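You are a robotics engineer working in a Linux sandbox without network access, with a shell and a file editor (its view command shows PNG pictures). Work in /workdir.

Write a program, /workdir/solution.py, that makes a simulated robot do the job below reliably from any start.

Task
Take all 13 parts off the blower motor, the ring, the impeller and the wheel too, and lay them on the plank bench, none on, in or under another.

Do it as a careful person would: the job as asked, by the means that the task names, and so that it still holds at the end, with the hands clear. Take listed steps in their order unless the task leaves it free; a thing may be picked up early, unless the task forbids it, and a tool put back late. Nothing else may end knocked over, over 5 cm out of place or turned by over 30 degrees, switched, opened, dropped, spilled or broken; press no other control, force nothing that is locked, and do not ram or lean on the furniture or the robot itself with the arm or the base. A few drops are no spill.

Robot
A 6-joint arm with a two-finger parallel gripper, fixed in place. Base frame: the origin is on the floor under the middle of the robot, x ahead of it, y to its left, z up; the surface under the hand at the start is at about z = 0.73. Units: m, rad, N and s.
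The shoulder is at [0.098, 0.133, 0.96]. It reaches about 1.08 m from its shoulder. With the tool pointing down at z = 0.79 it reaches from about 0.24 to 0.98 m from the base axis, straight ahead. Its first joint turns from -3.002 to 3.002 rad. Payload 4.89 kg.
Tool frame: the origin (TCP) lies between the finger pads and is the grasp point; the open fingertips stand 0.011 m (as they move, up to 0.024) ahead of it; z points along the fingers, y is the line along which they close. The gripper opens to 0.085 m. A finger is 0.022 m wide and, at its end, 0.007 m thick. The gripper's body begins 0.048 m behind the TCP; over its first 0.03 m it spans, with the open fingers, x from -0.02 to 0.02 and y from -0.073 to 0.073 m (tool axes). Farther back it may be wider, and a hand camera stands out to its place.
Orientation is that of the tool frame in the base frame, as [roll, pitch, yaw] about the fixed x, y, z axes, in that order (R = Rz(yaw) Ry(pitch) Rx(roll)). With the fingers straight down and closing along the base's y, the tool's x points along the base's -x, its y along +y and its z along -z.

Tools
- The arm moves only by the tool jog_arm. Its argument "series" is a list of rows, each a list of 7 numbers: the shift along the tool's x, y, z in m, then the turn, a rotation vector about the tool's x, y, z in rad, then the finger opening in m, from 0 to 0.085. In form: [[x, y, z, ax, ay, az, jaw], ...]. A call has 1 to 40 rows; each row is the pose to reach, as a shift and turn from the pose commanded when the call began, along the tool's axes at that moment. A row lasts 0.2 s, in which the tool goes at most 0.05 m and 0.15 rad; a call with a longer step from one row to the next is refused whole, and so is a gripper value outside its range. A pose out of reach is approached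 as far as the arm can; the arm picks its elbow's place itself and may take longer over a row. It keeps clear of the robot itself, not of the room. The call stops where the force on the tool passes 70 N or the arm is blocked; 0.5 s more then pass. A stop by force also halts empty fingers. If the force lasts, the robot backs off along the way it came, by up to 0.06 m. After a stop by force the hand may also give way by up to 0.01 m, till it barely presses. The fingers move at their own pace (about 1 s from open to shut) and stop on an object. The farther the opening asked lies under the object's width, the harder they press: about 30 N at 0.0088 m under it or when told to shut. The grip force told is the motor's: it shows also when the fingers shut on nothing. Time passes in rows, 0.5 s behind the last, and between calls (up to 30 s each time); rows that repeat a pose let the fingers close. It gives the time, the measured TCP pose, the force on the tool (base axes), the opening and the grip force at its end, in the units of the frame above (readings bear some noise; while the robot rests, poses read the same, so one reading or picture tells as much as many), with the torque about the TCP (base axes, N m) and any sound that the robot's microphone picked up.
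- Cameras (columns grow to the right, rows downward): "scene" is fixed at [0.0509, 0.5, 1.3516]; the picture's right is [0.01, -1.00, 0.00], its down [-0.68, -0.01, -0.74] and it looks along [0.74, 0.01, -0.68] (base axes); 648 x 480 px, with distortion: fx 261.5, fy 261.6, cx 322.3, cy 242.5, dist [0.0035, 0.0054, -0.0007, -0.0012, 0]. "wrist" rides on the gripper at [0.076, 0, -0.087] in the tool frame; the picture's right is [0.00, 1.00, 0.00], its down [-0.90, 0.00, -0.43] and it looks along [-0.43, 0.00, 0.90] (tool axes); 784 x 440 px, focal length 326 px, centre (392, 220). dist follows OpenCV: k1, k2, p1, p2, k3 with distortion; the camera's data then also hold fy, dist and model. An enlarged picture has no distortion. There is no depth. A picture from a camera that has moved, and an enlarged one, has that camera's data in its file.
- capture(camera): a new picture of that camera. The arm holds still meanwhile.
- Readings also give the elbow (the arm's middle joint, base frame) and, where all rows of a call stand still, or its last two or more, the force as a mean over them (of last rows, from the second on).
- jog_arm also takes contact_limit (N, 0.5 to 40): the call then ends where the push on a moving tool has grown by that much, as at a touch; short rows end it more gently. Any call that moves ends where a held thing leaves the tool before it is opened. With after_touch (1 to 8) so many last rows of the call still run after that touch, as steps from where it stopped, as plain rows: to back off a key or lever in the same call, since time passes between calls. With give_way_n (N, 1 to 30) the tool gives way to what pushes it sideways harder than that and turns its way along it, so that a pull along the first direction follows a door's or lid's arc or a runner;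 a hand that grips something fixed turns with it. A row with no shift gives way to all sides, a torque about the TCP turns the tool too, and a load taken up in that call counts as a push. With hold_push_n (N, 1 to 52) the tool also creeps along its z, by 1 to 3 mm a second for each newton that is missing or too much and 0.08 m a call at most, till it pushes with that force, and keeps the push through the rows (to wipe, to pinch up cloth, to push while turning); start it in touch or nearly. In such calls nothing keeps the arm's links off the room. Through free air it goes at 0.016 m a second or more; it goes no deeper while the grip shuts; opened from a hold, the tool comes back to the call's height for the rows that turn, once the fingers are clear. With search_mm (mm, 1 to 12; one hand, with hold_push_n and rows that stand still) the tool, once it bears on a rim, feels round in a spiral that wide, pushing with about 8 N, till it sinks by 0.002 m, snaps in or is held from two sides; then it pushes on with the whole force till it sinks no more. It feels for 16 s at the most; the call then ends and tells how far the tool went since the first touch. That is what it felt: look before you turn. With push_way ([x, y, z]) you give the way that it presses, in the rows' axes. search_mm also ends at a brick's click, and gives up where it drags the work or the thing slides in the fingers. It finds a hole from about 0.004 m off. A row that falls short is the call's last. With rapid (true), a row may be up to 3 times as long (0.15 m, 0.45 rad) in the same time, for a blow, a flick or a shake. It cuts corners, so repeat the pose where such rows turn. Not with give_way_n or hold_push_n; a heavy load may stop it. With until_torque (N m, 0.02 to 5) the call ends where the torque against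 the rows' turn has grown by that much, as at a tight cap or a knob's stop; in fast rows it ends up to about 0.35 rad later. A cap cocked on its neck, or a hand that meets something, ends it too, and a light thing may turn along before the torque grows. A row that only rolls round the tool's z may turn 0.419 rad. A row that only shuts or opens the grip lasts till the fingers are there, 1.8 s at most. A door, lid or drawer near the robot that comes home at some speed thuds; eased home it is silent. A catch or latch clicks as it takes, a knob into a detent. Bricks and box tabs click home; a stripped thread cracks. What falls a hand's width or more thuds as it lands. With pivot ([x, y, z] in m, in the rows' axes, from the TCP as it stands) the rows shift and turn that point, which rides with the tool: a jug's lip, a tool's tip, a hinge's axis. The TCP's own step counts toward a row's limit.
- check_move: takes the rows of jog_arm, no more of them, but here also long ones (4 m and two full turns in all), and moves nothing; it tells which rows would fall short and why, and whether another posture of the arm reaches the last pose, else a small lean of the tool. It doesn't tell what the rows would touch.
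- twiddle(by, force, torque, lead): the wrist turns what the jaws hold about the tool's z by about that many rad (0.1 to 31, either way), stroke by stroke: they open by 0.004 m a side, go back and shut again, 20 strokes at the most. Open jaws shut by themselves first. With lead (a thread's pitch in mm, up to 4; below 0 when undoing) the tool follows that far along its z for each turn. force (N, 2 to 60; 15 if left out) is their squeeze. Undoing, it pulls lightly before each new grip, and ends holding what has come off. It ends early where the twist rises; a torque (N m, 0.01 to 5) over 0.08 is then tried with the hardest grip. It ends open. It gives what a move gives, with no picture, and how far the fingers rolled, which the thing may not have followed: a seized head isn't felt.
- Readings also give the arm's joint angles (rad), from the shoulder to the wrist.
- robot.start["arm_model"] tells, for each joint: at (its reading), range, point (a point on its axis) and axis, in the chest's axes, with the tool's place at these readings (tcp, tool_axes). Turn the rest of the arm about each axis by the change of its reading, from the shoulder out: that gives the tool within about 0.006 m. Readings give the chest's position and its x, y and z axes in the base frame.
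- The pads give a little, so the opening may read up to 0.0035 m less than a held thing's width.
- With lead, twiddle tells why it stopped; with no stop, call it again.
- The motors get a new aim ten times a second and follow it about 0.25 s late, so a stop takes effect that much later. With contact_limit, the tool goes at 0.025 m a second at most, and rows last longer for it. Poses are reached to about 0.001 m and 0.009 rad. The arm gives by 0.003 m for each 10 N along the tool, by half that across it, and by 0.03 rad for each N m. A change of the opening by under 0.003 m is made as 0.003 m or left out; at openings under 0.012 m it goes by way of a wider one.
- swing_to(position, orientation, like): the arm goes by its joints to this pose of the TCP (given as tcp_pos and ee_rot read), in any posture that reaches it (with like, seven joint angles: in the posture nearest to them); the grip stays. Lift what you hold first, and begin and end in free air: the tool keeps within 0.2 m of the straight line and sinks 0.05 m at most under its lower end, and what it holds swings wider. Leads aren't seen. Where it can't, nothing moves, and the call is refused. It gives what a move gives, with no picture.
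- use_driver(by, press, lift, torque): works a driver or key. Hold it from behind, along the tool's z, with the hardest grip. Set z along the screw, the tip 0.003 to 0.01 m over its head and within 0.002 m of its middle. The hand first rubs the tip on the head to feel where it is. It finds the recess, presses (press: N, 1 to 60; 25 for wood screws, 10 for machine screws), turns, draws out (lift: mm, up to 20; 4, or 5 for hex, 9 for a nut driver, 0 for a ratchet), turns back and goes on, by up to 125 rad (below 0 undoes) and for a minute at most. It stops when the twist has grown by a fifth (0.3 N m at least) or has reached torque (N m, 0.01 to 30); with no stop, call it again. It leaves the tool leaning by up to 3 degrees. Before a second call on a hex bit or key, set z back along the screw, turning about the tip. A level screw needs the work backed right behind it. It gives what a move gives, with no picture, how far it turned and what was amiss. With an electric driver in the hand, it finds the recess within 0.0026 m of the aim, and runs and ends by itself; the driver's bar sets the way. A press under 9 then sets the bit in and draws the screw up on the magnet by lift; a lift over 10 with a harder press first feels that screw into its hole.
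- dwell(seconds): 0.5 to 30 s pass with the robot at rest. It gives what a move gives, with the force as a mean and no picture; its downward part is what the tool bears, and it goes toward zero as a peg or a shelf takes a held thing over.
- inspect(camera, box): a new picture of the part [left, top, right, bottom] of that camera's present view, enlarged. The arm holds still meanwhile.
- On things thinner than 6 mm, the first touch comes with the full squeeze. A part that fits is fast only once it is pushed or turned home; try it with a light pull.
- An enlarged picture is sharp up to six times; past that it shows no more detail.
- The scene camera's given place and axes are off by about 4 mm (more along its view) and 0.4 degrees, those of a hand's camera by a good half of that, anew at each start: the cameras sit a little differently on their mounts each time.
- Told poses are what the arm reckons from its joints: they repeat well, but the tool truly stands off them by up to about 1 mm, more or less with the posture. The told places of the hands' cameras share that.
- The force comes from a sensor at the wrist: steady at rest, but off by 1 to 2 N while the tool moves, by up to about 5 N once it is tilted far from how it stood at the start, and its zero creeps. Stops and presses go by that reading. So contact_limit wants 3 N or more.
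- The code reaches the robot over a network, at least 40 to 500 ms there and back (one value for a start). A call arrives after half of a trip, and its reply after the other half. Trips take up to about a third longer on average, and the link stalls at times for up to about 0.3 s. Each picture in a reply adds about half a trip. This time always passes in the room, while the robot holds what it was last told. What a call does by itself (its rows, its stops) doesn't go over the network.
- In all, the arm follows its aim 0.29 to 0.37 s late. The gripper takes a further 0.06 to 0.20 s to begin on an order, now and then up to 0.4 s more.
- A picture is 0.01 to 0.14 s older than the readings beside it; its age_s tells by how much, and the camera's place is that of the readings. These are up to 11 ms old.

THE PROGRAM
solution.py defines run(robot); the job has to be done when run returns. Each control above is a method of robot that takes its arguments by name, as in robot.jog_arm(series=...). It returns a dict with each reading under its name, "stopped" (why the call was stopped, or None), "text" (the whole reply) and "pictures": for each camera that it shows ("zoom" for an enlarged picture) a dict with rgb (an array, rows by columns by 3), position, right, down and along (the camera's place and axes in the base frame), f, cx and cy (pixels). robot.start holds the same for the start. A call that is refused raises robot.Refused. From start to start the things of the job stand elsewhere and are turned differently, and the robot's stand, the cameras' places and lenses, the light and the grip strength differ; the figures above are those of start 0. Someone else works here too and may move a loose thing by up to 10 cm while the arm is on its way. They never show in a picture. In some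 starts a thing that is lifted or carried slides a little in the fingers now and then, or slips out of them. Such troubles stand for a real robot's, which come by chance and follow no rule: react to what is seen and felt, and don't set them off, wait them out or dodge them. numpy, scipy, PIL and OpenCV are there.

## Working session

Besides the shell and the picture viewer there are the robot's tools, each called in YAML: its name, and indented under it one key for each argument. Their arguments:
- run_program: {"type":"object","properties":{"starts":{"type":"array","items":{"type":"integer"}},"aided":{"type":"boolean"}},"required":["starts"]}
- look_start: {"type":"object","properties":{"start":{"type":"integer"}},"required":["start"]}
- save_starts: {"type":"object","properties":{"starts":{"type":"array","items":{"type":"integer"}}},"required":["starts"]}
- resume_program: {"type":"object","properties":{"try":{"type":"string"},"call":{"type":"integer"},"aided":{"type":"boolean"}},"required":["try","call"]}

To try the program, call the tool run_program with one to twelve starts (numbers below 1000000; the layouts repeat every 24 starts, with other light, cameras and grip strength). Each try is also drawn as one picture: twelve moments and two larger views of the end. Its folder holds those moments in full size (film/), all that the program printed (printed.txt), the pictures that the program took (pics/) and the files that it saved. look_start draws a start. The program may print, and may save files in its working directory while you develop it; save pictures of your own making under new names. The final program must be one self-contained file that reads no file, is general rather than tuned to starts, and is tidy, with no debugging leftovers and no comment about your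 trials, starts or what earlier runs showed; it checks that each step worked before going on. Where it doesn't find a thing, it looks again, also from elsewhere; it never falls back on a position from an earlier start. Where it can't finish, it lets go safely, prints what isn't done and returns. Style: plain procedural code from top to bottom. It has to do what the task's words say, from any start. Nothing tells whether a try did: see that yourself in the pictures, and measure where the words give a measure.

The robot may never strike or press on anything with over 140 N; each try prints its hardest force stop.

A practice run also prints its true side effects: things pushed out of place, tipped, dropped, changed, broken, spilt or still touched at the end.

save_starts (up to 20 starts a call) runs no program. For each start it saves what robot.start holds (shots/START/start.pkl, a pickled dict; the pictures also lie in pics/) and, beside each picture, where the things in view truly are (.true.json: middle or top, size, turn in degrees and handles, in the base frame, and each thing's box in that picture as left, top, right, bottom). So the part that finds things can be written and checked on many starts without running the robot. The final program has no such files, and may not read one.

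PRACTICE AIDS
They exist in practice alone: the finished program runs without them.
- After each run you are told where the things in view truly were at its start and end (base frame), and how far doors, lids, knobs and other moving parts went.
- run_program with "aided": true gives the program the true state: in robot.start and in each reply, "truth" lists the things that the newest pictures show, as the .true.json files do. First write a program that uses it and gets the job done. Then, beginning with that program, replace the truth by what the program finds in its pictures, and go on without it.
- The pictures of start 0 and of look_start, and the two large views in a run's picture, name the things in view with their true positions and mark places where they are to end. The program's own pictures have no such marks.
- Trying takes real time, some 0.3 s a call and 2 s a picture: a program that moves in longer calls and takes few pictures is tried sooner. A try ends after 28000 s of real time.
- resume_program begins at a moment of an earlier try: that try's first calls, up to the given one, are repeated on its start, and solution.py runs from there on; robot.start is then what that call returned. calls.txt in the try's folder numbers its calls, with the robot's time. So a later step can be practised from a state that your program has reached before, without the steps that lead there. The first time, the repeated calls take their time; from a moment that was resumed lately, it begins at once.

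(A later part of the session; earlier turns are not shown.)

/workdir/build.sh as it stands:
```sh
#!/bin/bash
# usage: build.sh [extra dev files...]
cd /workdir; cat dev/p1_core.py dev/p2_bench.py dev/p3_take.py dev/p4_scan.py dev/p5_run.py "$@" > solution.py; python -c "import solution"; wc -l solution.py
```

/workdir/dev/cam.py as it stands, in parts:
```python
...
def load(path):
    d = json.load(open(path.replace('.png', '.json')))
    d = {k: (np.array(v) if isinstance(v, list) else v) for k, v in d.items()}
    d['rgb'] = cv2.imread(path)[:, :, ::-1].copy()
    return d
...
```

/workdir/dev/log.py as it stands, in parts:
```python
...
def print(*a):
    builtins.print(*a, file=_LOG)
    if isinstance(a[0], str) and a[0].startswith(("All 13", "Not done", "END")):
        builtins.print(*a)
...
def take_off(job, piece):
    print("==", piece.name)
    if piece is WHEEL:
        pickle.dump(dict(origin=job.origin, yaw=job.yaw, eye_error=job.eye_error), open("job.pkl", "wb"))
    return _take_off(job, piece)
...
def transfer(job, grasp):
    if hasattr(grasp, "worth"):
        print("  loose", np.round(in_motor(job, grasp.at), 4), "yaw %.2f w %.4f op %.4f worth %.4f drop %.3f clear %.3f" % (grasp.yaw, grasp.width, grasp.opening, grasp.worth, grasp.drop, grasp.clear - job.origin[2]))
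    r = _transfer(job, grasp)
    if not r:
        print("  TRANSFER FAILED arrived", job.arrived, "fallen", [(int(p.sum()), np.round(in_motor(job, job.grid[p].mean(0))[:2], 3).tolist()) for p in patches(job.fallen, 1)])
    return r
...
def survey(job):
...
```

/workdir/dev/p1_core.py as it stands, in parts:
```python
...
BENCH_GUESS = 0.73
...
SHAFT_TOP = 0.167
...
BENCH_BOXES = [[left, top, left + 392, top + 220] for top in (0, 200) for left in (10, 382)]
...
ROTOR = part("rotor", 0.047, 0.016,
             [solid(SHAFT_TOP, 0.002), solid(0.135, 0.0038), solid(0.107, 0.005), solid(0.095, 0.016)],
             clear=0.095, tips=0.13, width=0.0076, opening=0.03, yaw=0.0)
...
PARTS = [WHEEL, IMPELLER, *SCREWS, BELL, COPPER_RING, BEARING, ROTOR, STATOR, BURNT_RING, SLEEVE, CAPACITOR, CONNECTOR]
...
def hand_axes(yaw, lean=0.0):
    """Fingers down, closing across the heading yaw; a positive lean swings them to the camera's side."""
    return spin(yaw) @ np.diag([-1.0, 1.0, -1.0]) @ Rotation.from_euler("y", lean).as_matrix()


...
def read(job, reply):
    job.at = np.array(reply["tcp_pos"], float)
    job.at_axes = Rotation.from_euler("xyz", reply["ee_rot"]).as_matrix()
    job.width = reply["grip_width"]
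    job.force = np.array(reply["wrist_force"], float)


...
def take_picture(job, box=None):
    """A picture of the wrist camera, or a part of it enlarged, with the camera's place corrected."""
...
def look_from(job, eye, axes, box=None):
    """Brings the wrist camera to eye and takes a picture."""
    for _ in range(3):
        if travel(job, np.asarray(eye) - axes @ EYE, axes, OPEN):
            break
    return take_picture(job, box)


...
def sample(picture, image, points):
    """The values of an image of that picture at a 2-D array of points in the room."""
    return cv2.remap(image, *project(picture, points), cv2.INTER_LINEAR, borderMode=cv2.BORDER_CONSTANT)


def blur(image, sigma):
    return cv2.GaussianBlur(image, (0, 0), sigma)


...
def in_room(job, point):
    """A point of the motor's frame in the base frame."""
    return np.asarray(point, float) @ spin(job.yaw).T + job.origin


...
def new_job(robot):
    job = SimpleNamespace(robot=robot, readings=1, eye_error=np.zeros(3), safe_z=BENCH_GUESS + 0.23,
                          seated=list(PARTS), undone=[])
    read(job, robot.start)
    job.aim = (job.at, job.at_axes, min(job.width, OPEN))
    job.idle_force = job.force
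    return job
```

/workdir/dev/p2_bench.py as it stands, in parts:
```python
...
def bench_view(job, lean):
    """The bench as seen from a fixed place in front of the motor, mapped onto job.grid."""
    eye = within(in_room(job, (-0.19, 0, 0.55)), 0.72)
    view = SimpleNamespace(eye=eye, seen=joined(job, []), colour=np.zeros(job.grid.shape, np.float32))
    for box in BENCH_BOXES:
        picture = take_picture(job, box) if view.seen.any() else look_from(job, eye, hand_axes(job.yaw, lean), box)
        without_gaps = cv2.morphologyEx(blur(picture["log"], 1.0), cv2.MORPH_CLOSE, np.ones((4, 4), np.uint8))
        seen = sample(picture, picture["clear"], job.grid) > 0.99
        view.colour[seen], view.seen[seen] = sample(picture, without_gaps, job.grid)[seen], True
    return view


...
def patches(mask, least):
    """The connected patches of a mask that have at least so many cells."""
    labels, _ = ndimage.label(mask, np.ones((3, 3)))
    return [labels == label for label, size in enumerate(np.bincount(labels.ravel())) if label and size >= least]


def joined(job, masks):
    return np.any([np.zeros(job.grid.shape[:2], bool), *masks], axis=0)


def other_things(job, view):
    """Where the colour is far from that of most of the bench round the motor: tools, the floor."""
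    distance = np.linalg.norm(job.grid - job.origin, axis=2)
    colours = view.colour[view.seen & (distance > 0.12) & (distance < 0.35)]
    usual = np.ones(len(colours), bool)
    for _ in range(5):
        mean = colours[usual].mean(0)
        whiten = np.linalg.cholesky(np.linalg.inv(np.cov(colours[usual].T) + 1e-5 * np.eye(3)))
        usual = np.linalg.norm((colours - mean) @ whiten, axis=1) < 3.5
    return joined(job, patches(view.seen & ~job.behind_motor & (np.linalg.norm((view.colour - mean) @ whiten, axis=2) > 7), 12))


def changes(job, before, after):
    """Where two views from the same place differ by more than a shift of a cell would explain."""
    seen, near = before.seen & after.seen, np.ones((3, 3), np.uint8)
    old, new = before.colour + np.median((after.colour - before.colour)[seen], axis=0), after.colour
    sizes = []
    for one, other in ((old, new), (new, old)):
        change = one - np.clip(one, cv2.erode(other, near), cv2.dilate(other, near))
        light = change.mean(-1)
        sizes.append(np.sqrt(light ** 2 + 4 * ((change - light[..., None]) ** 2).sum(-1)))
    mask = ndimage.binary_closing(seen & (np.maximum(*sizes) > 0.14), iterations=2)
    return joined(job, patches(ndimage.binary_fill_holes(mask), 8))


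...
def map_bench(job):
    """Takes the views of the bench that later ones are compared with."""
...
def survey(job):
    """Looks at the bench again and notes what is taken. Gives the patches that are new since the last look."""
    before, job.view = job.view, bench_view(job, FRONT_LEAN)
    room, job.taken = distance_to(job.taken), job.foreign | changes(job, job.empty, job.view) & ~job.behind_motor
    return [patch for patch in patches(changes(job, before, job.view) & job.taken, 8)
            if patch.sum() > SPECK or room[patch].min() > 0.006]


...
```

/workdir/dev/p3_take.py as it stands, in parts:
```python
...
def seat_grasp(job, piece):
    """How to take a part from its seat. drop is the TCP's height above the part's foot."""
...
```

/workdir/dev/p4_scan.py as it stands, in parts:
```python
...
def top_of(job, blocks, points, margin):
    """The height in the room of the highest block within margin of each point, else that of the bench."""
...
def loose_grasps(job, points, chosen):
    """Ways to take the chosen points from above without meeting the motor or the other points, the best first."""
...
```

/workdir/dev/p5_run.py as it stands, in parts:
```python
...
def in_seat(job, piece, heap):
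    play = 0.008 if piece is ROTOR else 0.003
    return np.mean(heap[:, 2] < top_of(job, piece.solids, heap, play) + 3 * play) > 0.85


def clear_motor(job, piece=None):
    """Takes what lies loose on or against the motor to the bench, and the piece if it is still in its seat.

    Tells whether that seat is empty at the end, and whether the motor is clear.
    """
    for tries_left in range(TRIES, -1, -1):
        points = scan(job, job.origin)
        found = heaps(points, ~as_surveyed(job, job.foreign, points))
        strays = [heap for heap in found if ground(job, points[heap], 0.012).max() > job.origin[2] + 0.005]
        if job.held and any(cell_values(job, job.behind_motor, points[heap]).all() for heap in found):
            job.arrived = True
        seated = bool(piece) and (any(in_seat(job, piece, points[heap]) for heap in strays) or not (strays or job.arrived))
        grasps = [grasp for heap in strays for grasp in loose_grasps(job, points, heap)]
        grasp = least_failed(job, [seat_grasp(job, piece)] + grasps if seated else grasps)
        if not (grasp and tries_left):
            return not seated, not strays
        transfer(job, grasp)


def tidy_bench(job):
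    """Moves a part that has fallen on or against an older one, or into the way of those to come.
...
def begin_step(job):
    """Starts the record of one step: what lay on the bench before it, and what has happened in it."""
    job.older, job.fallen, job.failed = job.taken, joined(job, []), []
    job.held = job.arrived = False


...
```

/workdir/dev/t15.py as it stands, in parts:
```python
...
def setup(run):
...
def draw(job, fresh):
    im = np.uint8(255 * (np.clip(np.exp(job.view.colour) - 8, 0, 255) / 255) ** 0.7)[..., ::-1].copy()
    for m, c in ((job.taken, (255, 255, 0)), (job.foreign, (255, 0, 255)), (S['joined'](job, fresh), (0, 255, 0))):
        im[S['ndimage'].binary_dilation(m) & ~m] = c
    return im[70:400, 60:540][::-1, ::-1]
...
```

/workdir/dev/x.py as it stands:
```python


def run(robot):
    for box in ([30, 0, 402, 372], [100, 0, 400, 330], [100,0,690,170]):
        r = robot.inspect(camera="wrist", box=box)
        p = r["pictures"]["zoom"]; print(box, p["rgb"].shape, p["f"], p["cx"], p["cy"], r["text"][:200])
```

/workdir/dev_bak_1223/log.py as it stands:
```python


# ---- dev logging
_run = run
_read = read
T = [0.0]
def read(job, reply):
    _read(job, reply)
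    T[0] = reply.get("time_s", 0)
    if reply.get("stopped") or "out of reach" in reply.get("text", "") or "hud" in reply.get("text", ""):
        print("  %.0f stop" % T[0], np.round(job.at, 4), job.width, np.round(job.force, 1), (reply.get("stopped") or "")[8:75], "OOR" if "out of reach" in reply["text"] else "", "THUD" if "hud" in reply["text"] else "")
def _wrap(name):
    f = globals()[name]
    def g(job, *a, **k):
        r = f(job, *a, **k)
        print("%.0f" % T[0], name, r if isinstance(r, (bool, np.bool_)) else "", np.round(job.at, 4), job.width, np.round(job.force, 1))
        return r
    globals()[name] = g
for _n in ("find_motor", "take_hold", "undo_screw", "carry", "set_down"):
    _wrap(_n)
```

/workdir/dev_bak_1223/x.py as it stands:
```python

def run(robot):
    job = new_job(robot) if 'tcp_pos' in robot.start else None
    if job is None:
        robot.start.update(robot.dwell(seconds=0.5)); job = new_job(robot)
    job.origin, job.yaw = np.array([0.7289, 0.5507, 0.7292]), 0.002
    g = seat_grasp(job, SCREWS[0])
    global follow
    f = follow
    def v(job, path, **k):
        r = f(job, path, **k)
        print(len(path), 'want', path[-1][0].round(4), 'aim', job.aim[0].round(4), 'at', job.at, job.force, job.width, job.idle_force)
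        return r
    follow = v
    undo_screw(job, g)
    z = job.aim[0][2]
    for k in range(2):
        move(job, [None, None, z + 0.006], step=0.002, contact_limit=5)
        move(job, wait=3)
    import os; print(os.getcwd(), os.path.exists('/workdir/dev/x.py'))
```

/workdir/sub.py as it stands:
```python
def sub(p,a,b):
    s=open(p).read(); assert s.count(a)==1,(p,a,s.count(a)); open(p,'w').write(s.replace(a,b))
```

View /workdir/pics/a.png

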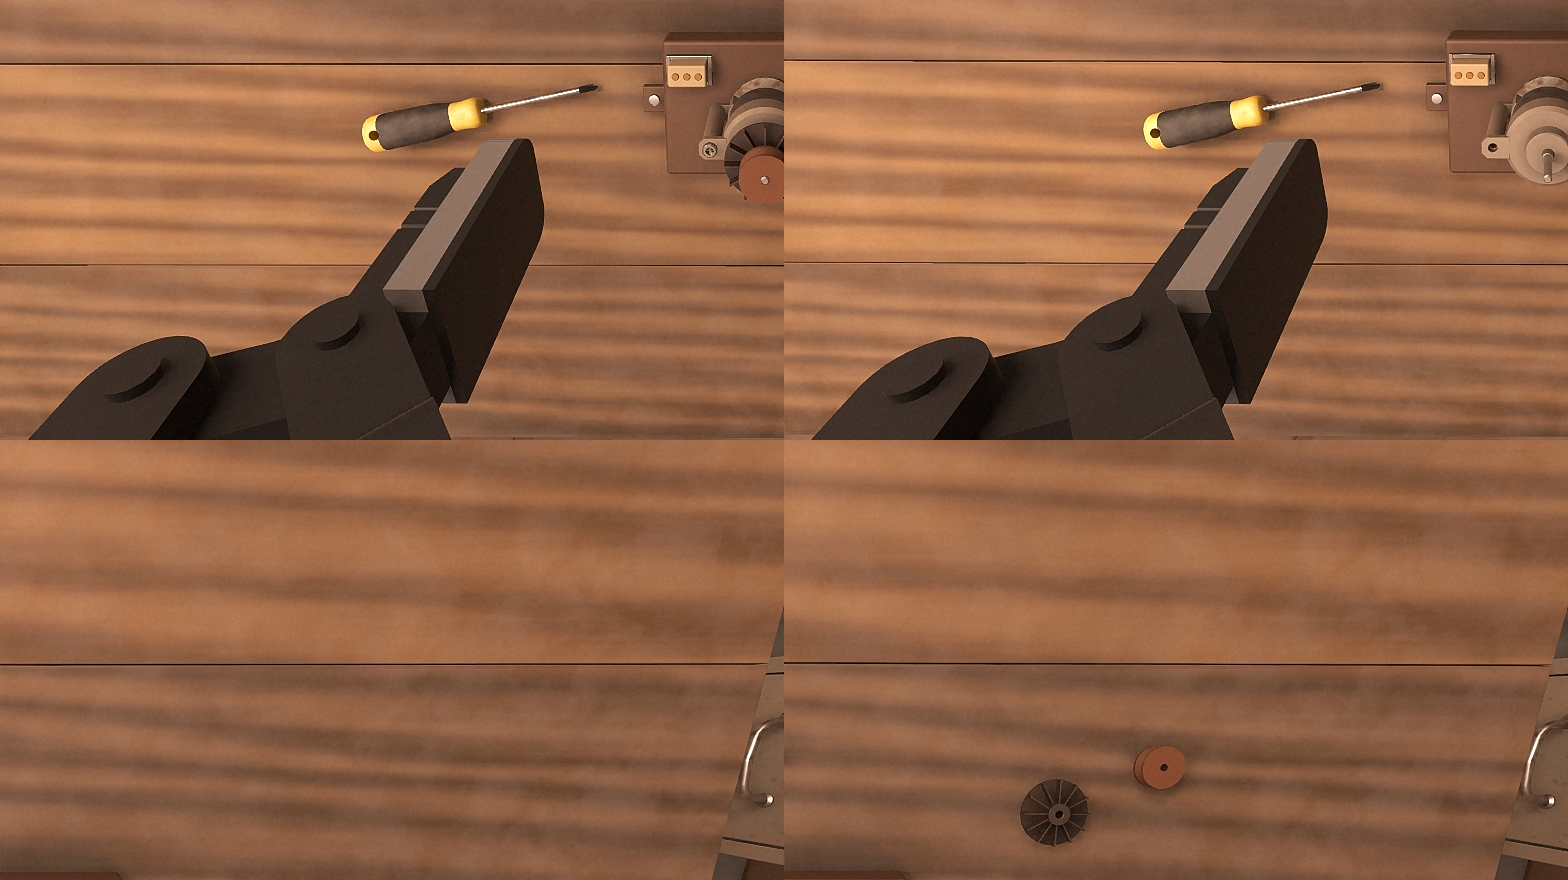

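```bash
cd /workdir && python - <<'E'
from sub import sub
p='dev/p2_bench.py'
sub(p,'''    view = SimpleNamespace(eye=eye, seen=joined(job, []), colour=np.zeros(job.grid.shape, np.float32))
    for box in BENCH_BOXES:
        picture = take_picture(job, box) if view.seen.any() else look_from(job, eye, hand_axes(job.yaw, lean), box)
        without_gaps = cv2.morphologyEx(blur(picture["log"], 1.0), cv2.MORPH_CLOSE, np.ones((4, 4), np.uint8))
        seen = sample(picture, picture["clear"], job.grid) > 0.99
        view.colour[seen], view.seen[seen] = sample(picture, without_gaps, job.grid)[seen], True
    return view
''','''    view = SimpleNamespace(eye=eye, tile=np.zeros(job.grid.shape[:2], int), colour=np.zeros(job.grid.shape, np.float32))
    for tile, box in enumerate(BENCH_BOXES, 1):
        picture = take_picture(job, box) if tile > 1 else look_from(job, eye, hand_axes(job.yaw, lean), box)
        without_gaps = np.log(np.float32(cv2.medianBlur(picture["rgb"], MED)) + 8)
        seen = sample(picture, picture["clear"], job.grid) > 0.99
        view.colour[seen], view.tile[seen] = sample(picture, blur(without_gaps, 1.0), job.grid)[seen], tile
    view.seen = view.tile > 0
    return view
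''')
sub(p,'''    seen, near = before.seen & after.seen, np.ones((3, 3), np.uint8)
    old, new = before.colour + np.median((after.colour - before.colour)[seen], axis=0), after.colour
''','''    seen, near = before.seen & (after.tile == before.tile), np.ones((3, 3), np.uint8)
    old, new = before.colour.copy(), after.colour
    for tile in np.unique(before.tile[seen]):
        old[before.tile == tile] += np.median((new - old)[seen & (before.tile == tile)], axis=0)
''')
E
for m in 5 7 9; do echo MED $m; sed -i '/^MED = /d' dev/p2_bench.py; echo "MED = $m" >> dev/p2_bench.py; python dev/t15.py 020_start4 020_start22 020_start0; done
```

```text
MED 5
020_start4 1:2[443,14] 2:4[9,710] 3:3[43] 4:4[50] 5:6[42] 6:4[] 7:6[13] 8:4[] 9:5[] 10:4[] 11:4[] 12:5[] 13:6[] 14:5[1418] 15:6[746] 16:7[156] 17:8[160] 18:9[925,23] 19:8[1001] 20:9[1586] 21:10[10] 22:10[603] 23:12[20,188] 24:11[205] 25:12[590,44] 26:12[643] 27:14[24,320] 28:13[]
020_start22 1:3[421,13,12] 2:5[724] 3:4[37] 4:8[12,46] 5:7[1360] 6:8[749] 7:8[152] 8:12[9,36] 9:9[46] 10:12[] 11:9[] 12:12[16] 13:9[] 14:10[] 15:9[16] 16:9[] 17:11[512,11,11] 18:11[10] 19:10[] 20:10[356] 21:13[]
020_start0 1:2[418,13,57,118] 2:2[704,70,123] 3:3[50] 4:4[15,62] 5:4[59] 6:5[1434] 7:5[] 8:6[757] 9:6[717] 10:7[132] 11:8[12,1043,75] 12:8[917] 13:7[] 14:10[847,11,17,1388] 15:9[1404,62,120] 16:9[589] 17:10[165] 18:11[345] 19:12[64,311] 20:12[]
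MED 7
020_start4 1:2[440,16] 2:3[709] 3:3[38] 4:4[49] 5:5[35] 6:4[] 7:5[8] 8:4[] 9:5[] 10:4[] 11:4[] 12:6[52] 13:5[] 14:5[1407] 15:6[744] 16:6[159] 17:8[157] 18:8[918] 19:8[991] 20:9[1586] 21:9[] 22:10[601] 23:11[185] 24:11[203] 25:12[589,41] 26:12[643] 27:13[314] 28:13[]
020_start22 1:1[425] 2:4[719] 3:3[34] 4:4[40] 5:5[1359] 6:7[752] 7:7[149] 8:10[34] 9:8[] 10:9[] 11:8[] 12:9[] 13:8[] 14:8[] 15:7[] 16:7[] 17:8[504] 18:9[] 19:8[] 20:9[350] 21:11[]
020_start0 1:1[416,51,115] 2:2[701,65,120] 3:3[48] 4:3[55] 5:4[55] 6:5[1424] 7:5[] 8:6[757] 9:6[716] 10:7[129] 11:7[995,71] 12:7[747] 13:7[] 14:7[832,1385] 15:8[1417,59,118] 16:9[584] 17:10[165] 18:12[345] 19:12[306,49] 20:12[]
MED 9
020_start4 1:3[437,16,15] 2:3[708] 3:3[31] 4:5[50] 5:5[33] 6:4[] 7:6[9] 8:4[] 9:6[] 10:4[] 11:4[] 12:6[] 13:6[] 14:5[1392] 15:6[743] 16:6[157] 17:8[156] 18:8[900] 19:9[985] 20:9[1584] 21:9[] 22:10[599] 23:11[181] 24:11[199] 25:12[590,40] 26:12[644] 27:13[309] 28:13[]
020_start22 1:1[425] 2:4[719] 3:3[31] 4:5[41] 5:6[1366] 6:8[747] 7:7[148] 8:10[24,8] 9:8[] 10:10[] 11:9[] 12:9[] 13:8[] 14:8[] 15:7[] 16:7[] 17:12[501] 18:10[] 19:8[] 20:10[347] 21:11[]
020_start0 1:1[416,52,112] 2:2[697,63,120] 3:3[43] 4:3[50] 5:4[46] 6:5[1414] 7:5[] 8:6[754] 9:6[712] 10:7[123] 11:7[982,69] 12:7[148,578] 13:7[] 14:7[814,1379] 15:8[1426,55,116] 16:9[579] 17:10[163] 18:11[346] 19:12[302] 20:12[]
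```

```bash
cd /workdir && sed -i '/^MED = /d; s/MED)/7)/' dev/p2_bench.py && python dev/t15.py 020_start0,1,15,20 020_start22,8,10,21 020_start4,1,12,28 >/dev/null; python dev/t15.py 020_start12 020_start18 020_start23
```

```text
020_start12 1:1[442] 2:2[723] 3:3[50] 4:4[58] 5:5[1417] 6:6[778] 7:6[760] 8:7[153] 9:8[904] 10:8[1546] 11:9[596] 12:10[190] 13:11[587] 14:11[661] 15:12[306] 16:12[]
020_start18 1:1[444] 2:1[412] 3:2[337] 4:2[] 5:2[] 6:2[] 7:2[889] 8:2[912] 9:3[26] 10:3[50] 11:3[] 12:4[62] 13:5[1404] 14:5[] 15:6[705] 16:7[138] 17:8[795] 18:8[528] 19:8[900] 20:9[1238] 21:10[599] 22:10[571] 23:11[178] 24:11[] 25:12[356] 26:13[346] 27:13[]
020_start23 1:1[457] 2:1[426] 3:1[412] 4:2[697] 5:3[51] 6:4[61] 7:5[1428] 8:6[713] 9:7[156] 10:8[853] 11:9[1393] 12:9[1329] 13:10[609] 14:11[162] 15:11[181] 16:12[420] 17:13[342] 18:13[]
```

```bash
cd /workdir && python dev/t15.py 020_start0,1,15,20 020_start22,8,10,21 020_start4,1,12,28 >/dev/null
```

```text
(no output)
```

View /workdir/pics/a.png

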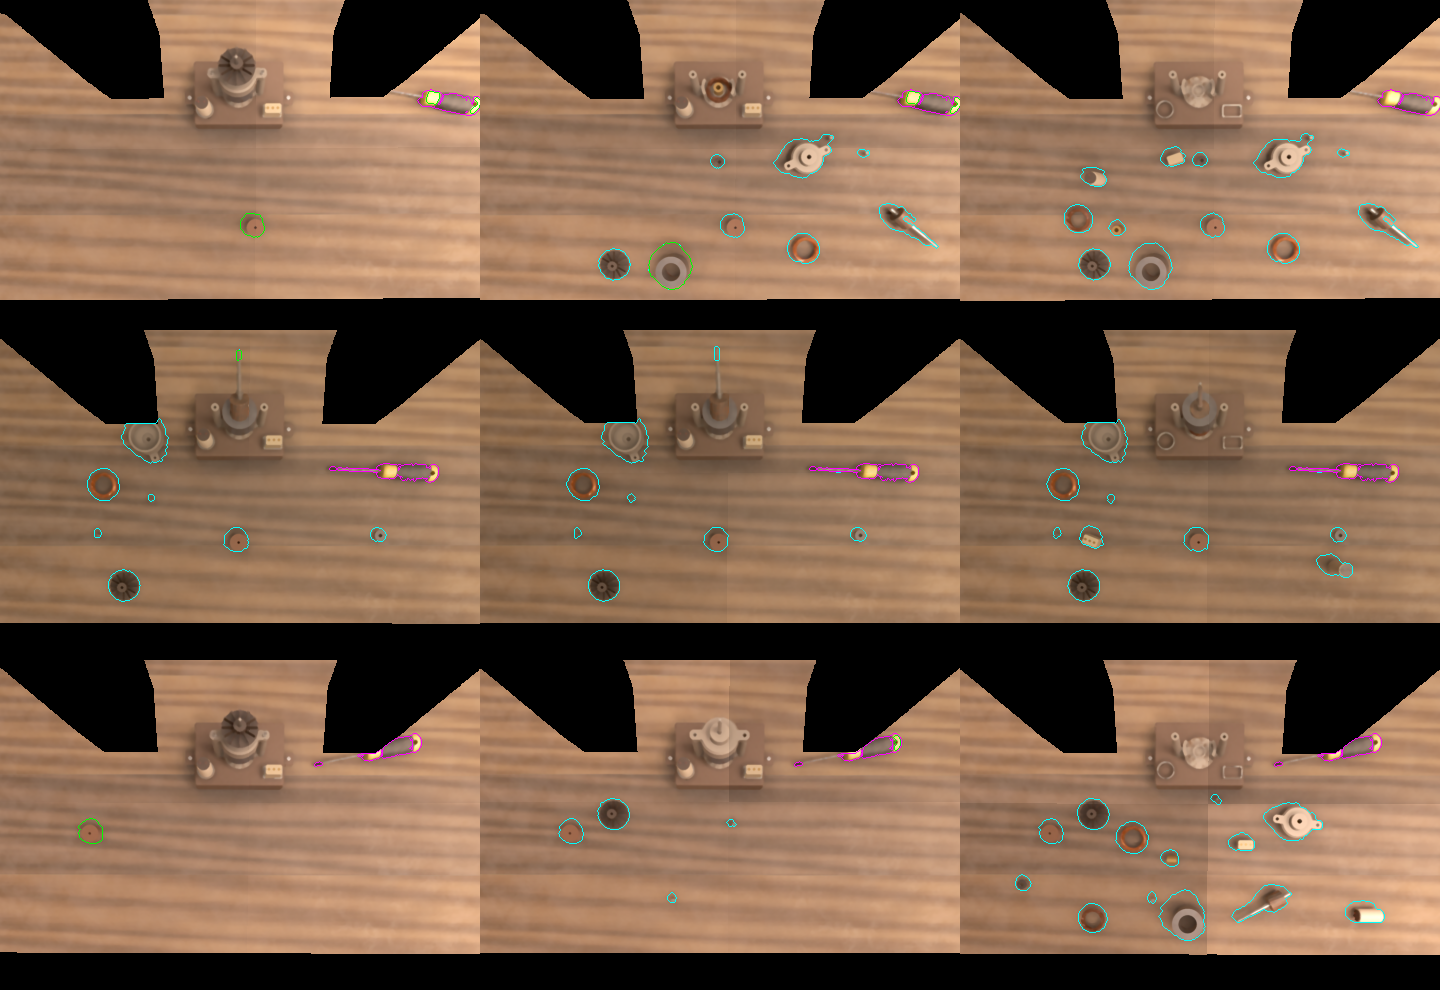

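```bash
cd /workdir && cat > dev/t16.py <<'E'
import sys; sys.path.insert(0,'/workdir/dev')
from t15 import *
rows=[]
for run in sys.argv[1:]:
    job, front = setup(run)
    view=job.empty
    distance = np.linalg.norm(job.grid - job.origin, axis=2)
    colours = view.colour[view.seen & (distance > 0.12) & (distance < 0.35)]
    usual = np.ones(len(colours), bool)
    for _ in range(5):
        mean = colours[usual].mean(0)
        whiten = np.linalg.cholesky(np.linalg.inv(np.cov(colours[usual].T) + 1e-5 * np.eye(3)))
        usual = np.linalg.norm((colours - mean) @ whiten, axis=1) < 3.5
    M=np.linalg.norm((view.colour - mean) @ whiten, axis=2)*view.seen
    im=cv2.applyColorMap(np.uint8(np.clip(M/10,0,1)*255), cv2.COLORMAP_JET)[70:400, 60:540][::-1, ::-1]
    job.view=view
    rows.append(np.hstack([draw(job,[]), im])[:200])
cv2.imwrite('/workdir/pics/a.png', np.hstack([np.vstack(rows[:3]),np.vstack(rows[3:])]))
E
python dev/t16.py 020_start{0,4,12,18,22,23}
```

```text
(no output)
```

View /workdir/pics/a.png

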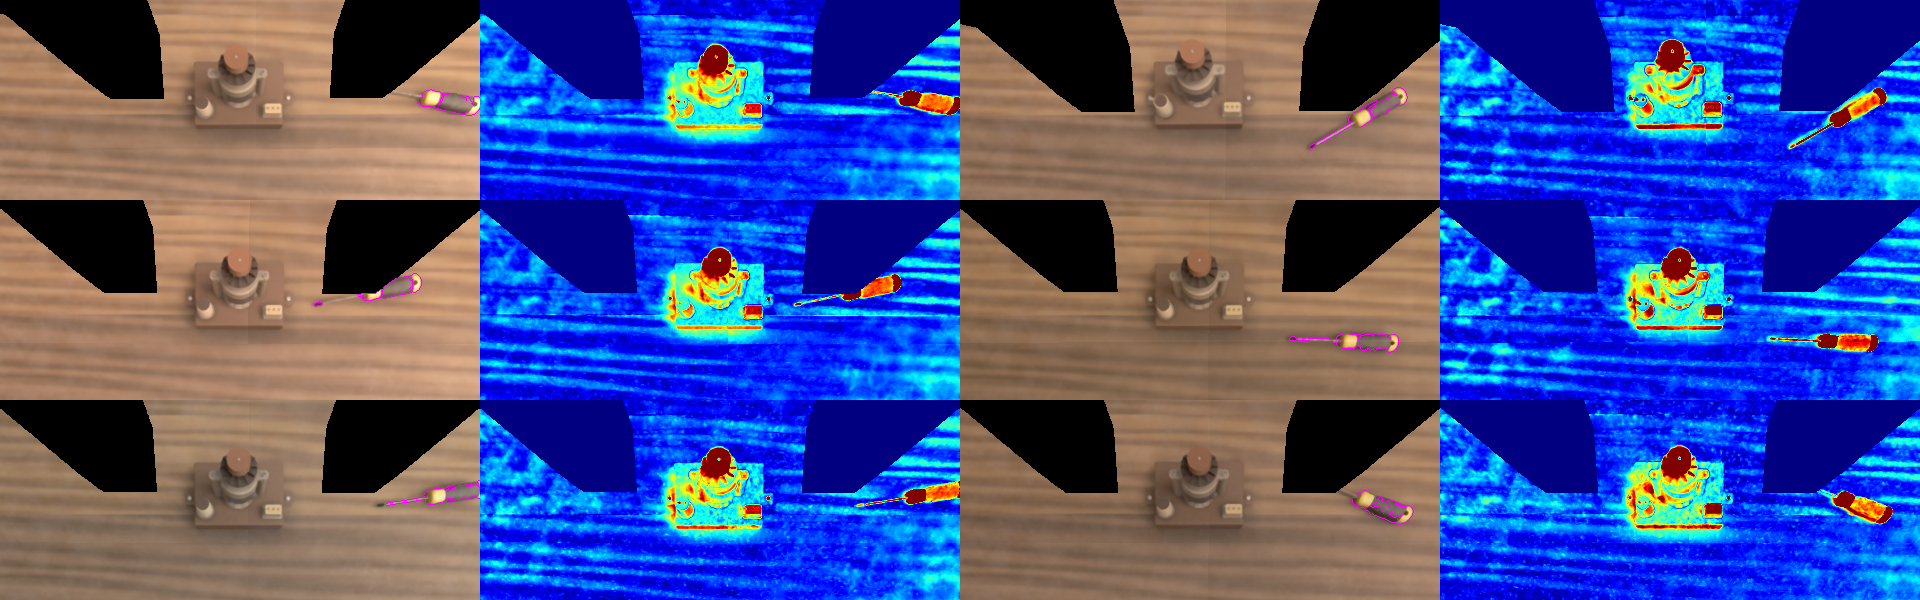

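```bash
cd /workdir && python - <<'E'
from sub import sub
p='dev/p2_bench.py'
sub(p,'''    return joined(job, patches(view.seen & ~job.behind_motor & (np.linalg.norm((view.colour - mean) @ whiten, axis=2) > 7), 12))
''','''    oddness = np.linalg.norm((view.colour - mean) @ whiten, axis=2) * (view.seen & ~job.behind_motor)
    return joined(job, [patch for patch in patches(oddness > 4.5, 12) if np.sum(oddness[patch] > 7) >= 8])
''')
sub(p,'''    old, new = before.colour.copy(), after.colour
    for tile in np.unique(before.tile[seen]):
        old[before.tile == tile] += np.median((new - old)[seen & (before.tile == tile)], axis=0)
''','''    gain = np.zeros_like(before.colour)
    for tile in np.unique(before.tile[seen]):
        gain[before.tile == tile] = np.median((after.colour - before.colour)[seen & (before.tile == tile)], axis=0)
    white = np.log(np.float32(240)) + np.minimum(gain, 0)
    old, new = np.minimum(before.colour + gain, white), np.minimum(after.colour, white)
''')
sub(p,'''    """Where two views from the same place differ by more than a shift of a cell would explain."""''',
'''    """Where two views from the same place differ by more than exposure or a shift of a cell would explain."""''')
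sub(p,'''    return [patch for patch in patches(changes(job, before, job.view) & job.taken, 8)
''','''    return [patch for patch in patches(changes(job, before, job.view) & job.taken & ~job.foreign, 8)
''')
p='dev/p4_scan.py'
s=open(p).read()
s+='''

def shaft_grasps(job, heap):
    """The rotor's own grasp, moved to its shaft, if the heap is so tall that it has to be the rotor."""
    top = np.percentile(heap[:, 2], 99)
    shaft = heap[np.abs(heap[:, 2] - top + 0.03) < 0.008]
    if ROTOR in job.seated or top < job.origin[2] + 0.135 or len(shaft) < 5:
        return []
    grasp = seat_grasp(job, ROTOR)
    grasp.at = grasp.at + np.median(shaft, axis=0) - in_room(job, (0, 0, SHAFT_TOP - 0.03))
    grasp.opening, grasp.least, grasp.width = 0.05, 0.001, 0.02
    return [grasp]
'''
open(p,'w').write(s)
p='dev/p5_run.py'
sub(p,'''    play = 0.008 if piece is ROTOR else 0.003
    return np.mean(heap[:, 2] < top_of(job, piece.solids, heap, play) + 3 * play) > 0.85
''','''    return np.mean(heap[:, 2] < top_of(job, piece.solids, heap, 0.003) + 0.009) > 0.85
''')
sub(p,'''        seated = bool(piece) and (any(in_seat(job, piece, points[heap]) for heap in strays) or not (strays or job.arrived))
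        grasps = [grasp for heap in strays for grasp in loose_grasps(job, points, heap)]
''','''        seated = bool(piece) and (any(in_seat(job, piece, points[heap]) for heap in strays)
                                  or not (job.arrived or job.held and strays))
        grasps = [grasp for heap in strays for grasp in shaft_grasps(job, points[heap]) + loose_grasps(job, points, heap)]
''')
E
python dev/t15.py 020_start{0,4,12,18,22,23}; python dev/t16.py 020_start{0,4,12,18,22,23}; grep -n "" runs/020_start22/calls.txt | awk '$2>470 && $2<500' | head -40
```

```text
020_start0 1:1[416] 2:2[701] 3:3[48] 4:3[55] 5:4[55] 6:5[1424] 7:5[] 8:6[757] 9:6[716] 10:7[129] 11:7[995] 12:7[747] 13:7[] 14:7[832,1385] 15:8[1417] 16:9[584] 17:10[165] 18:11[345] 19:12[306,49] 20:12[]
020_start4 1:2[440,16] 2:3[709] 3:3[38] 4:4[49] 5:5[35] 6:4[] 7:5[8] 8:4[] 9:5[] 10:4[] 11:4[] 12:6[] 13:5[] 14:5[1407] 15:6[744] 16:6[159] 17:8[157] 18:8[918] 19:8[991] 20:9[1586] 21:9[] 22:10[601] 23:11[185] 24:11[203] 25:12[589,41] 26:12[643] 27:13[314] 28:13[]
020_start12 1:1[442] 2:2[723] 3:3[50] 4:4[58] 5:5[1417] 6:6[778] 7:6[760] 8:7[153] 9:8[904] 10:8[1546] 11:9[596] 12:10[190] 13:11[587] 14:11[661] 15:12[306] 16:12[]
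020_start18 1:1[444] 2:1[412] 3:2[337] 4:2[] 5:2[] 6:2[] 7:2[889] 8:2[912] 9:3[26] 10:3[50] 11:3[] 12:4[62] 13:5[1404] 14:5[] 15:6[705] 16:7[138] 17:8[795] 18:8[528] 19:8[900] 20:9[1238] 21:10[599] 22:10[571] 23:11[178] 24:11[] 25:12[356] 26:13[346] 27:13[]
020_start22 1:1[425] 2:4[719] 3:3[34] 4:4[40] 5:5[1359] 6:7[752] 7:7[149] 8:10[34] 9:8[] 10:9[] 11:8[] 12:9[] 13:8[] 14:8[] 15:7[] 16:7[] 17:8[504] 18:9[] 19:8[] 20:9[350] 21:11[]
020_start23 1:1[457] 2:1[426] 3:1[412] 4:2[697] 5:3[51] 6:4[61] 7:5[1428] 8:6[713] 9:7[156] 10:8[853] 11:9[1393] 12:9[1329] 13:10[609] 14:11[162] 15:11[181] 16:12[420] 17:13[342] 18:13[]
164:164 470.5 s jog_arm
165:165 472.0 s jog_arm
166:166 475.3 s jog_arm
167:167 477.0 s jog_arm
168:168 478.3 s jog_arm
169:169 480.0 s jog_arm
170:170 483.5 s jog_arm
171:171 485.4 s jog_arm
172:172 485.5 s inspect
173:173 485.6 s inspect
174:174 485.7 s inspect
175:175 485.8 s inspect
176:176 491.7 s jog_arm
177:177 491.8 s inspect
178:178 492.9 s jog_arm
179:179 493.0 s inspect
180:180 494.3 s jog_arm
181:181 494.4 s inspect
182:182 495.7 s jog_arm
183:183 495.8 s inspect
184:184 497.1 s jog_arm
185:185 497.2 s inspect
```

View /workdir/pics/a.png

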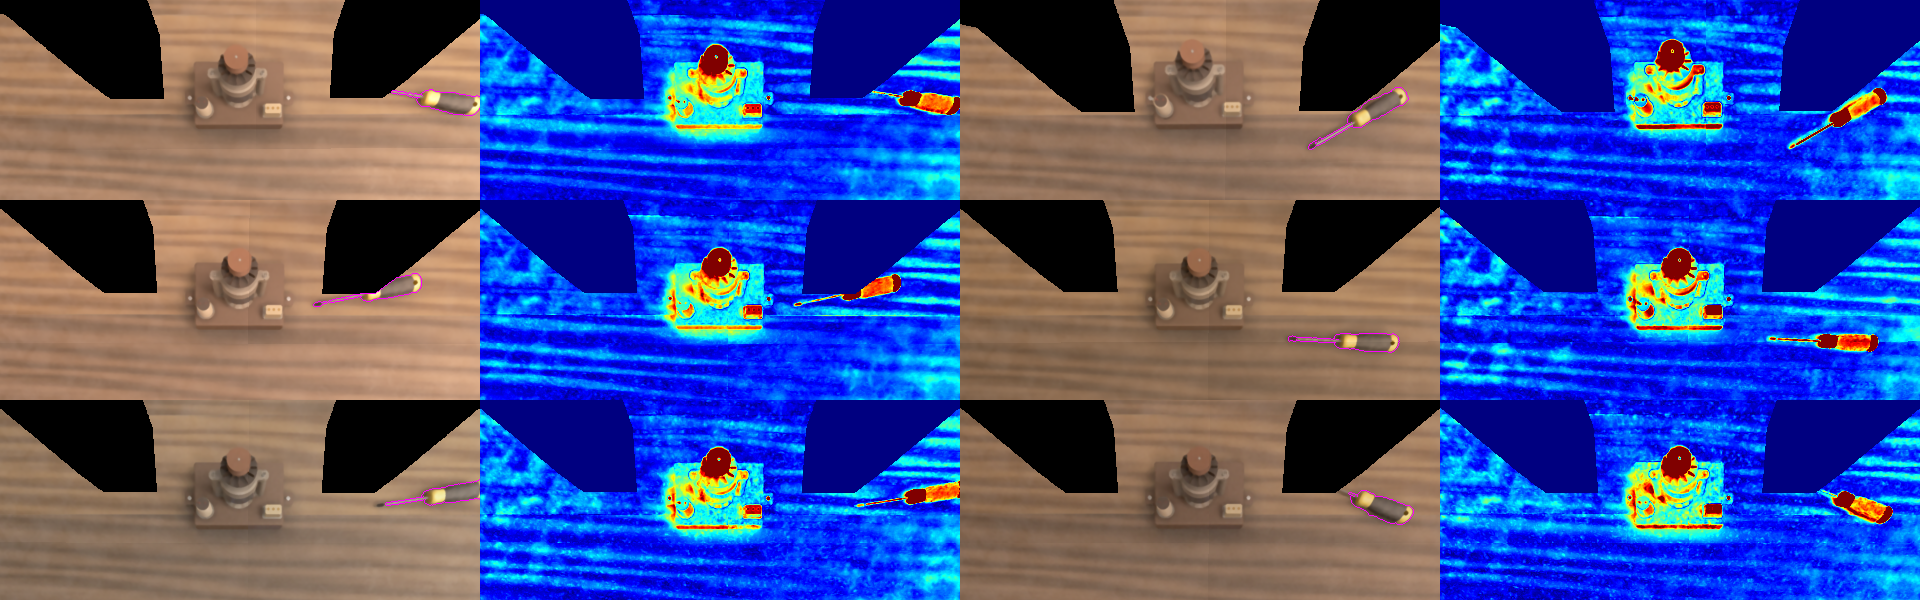

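```bash
cd /workdir && cat > dev/resume.py <<'E'


# ---- dev: resume from a moment
def run(robot):
    import json, glob, os
    RUN, PIECE, NVIEW = RESUME
    job = new_job(robot)
    vars(job).update(pickle.load(open(f"/workdir/runs/{RUN}/job.pkl", "rb")))
    job.safe_z = BENCH_GUESS + 0.23
    files = sorted(glob.glob(f'/workdir/runs/{RUN}/pics/*_zoom.json'), key=lambda f: int(os.path.basename(f).split('_')[0]))
    queue = []
    for f in files:
        j = json.load(open(f))
        if abs(j['cx'] - 764) < 2 or abs(j['cx'] - 20) < 2:
            for k in ('right', 'down', 'along'): j[k] = np.array(j[k])
            j['rgb'] = cv2.imread(f[:-5] + '.png')[..., ::-1].copy()
            queue.append(j)
    queue = queue[:8] + queue[4 * (NVIEW + 1):4 * (NVIEW + 2)]
    job.robot = SimpleNamespace(inspect=lambda camera, box: {'pictures': {'zoom': queue.pop(0)}})
    keep, axes = globals()["travel"], job.at_axes
    globals()["travel"] = lambda *a, **k: True
    job.at_axes = hand_axes(job.yaw, 0.2)
    map_bench(job)
    survey(job)
    globals()["travel"], job.robot, job.at_axes = keep, robot, axes
    k = [p.name for p in PARTS].index(PIECE)
    job.seated = PARTS[k + 1:]
    begin_step(job)
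    job.held = True
    survey(job)
    print(clear_motor(job, PARTS[k]), tidy_bench(job))
    for piece in PARTS[k + 1:k + 2]:
        take_off(job, piece)
    print("END", job.undone)
E
echo 'RESUME = ("020_start22", "rotor", 7)' > dev/x.py; sed -i 's/if hasattr(grasp, "worth"):/if grasp.lean:\n        print("  lean", np.round(in_motor(job, grasp.at), 4))\n    if hasattr(grasp, "worth"):/' dev/log.py; ./build.sh dev/log.py dev/resume.py dev/x.py
```

```text
1102 solution.py
```

resume_program:
  try: "runs/020_start22"
  call: 171

```text
start 22: the program ran to its end; ended at 578 s after 51 calls; force stops 0; side effects: none; picture: runs/021_start22/film.png
truly, at the start (base frame, m): plank bench top [0.65, -0.04, 0.73], turned -90.0 degrees; burnt wire ring middle [0.68, 0.45, 0.777], turned -90.0 degrees; round stator middle [0.68, 0.45, 0.805], turned -90.0 degrees; aluminium end bell middle [0.68, 0.45, 0.841], turned -90.0 degrees; bell screw middle [0.68, 0.49, 0.842], turned -90.0 degrees; bell screw middle [0.68, 0.41, 0.842], turned -90.0 degrees; black impeller middle [0.68, 0.45, 0.872], turned -90.0 degrees; rusty belt wheel middle [0.68, 0.45, 0.887], turned -90.0 degrees; old white capacitor middle [0.646, 0.512, 0.787], turned -90.0 degrees; beige connector block middle [0.644, 0.388, 0.776], turned -90.0 degrees
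truly, at the end (base frame, m): plank bench top [0.65, -0.04, 0.73], turned -90.0 degrees; bronze sleeve middle [0.68, 0.45, 0.781], turned -90.0 degrees; burnt wire ring middle [0.68, 0.45, 0.777], turned -90.0 degrees; round stator middle [0.46, 0.639, 0.75], turned -90.0 degrees; cage rotor middle [0.373, 0.227, 0.746], turned -104.0 degrees; shaft bearing middle [0.47, 0.17, 0.733], turned -89.0 degrees; aluminium end bell middle [0.659, 0.629, 0.746], turned -160.0 degrees; copper wire ring middle [0.569, 0.72, 0.736], turned -135.0 degrees; bell screw middle [0.47, 0.73, 0.738], turned 119.0 degrees; bell screw middle [0.538, 0.622, 0.738], turned 151.0 degrees; black impeller middle [0.369, 0.68, 0.737], turned -90.0 degrees; rusty belt wheel middle [0.457, 0.452, 0.738], turned -132.0 degrees; old white capacitor middle [0.646, 0.512, 0.787], turned -90.0 degrees; beige connector block middle [0.644, 0.388, 0.776], turned -90.0 degrees
END []
```

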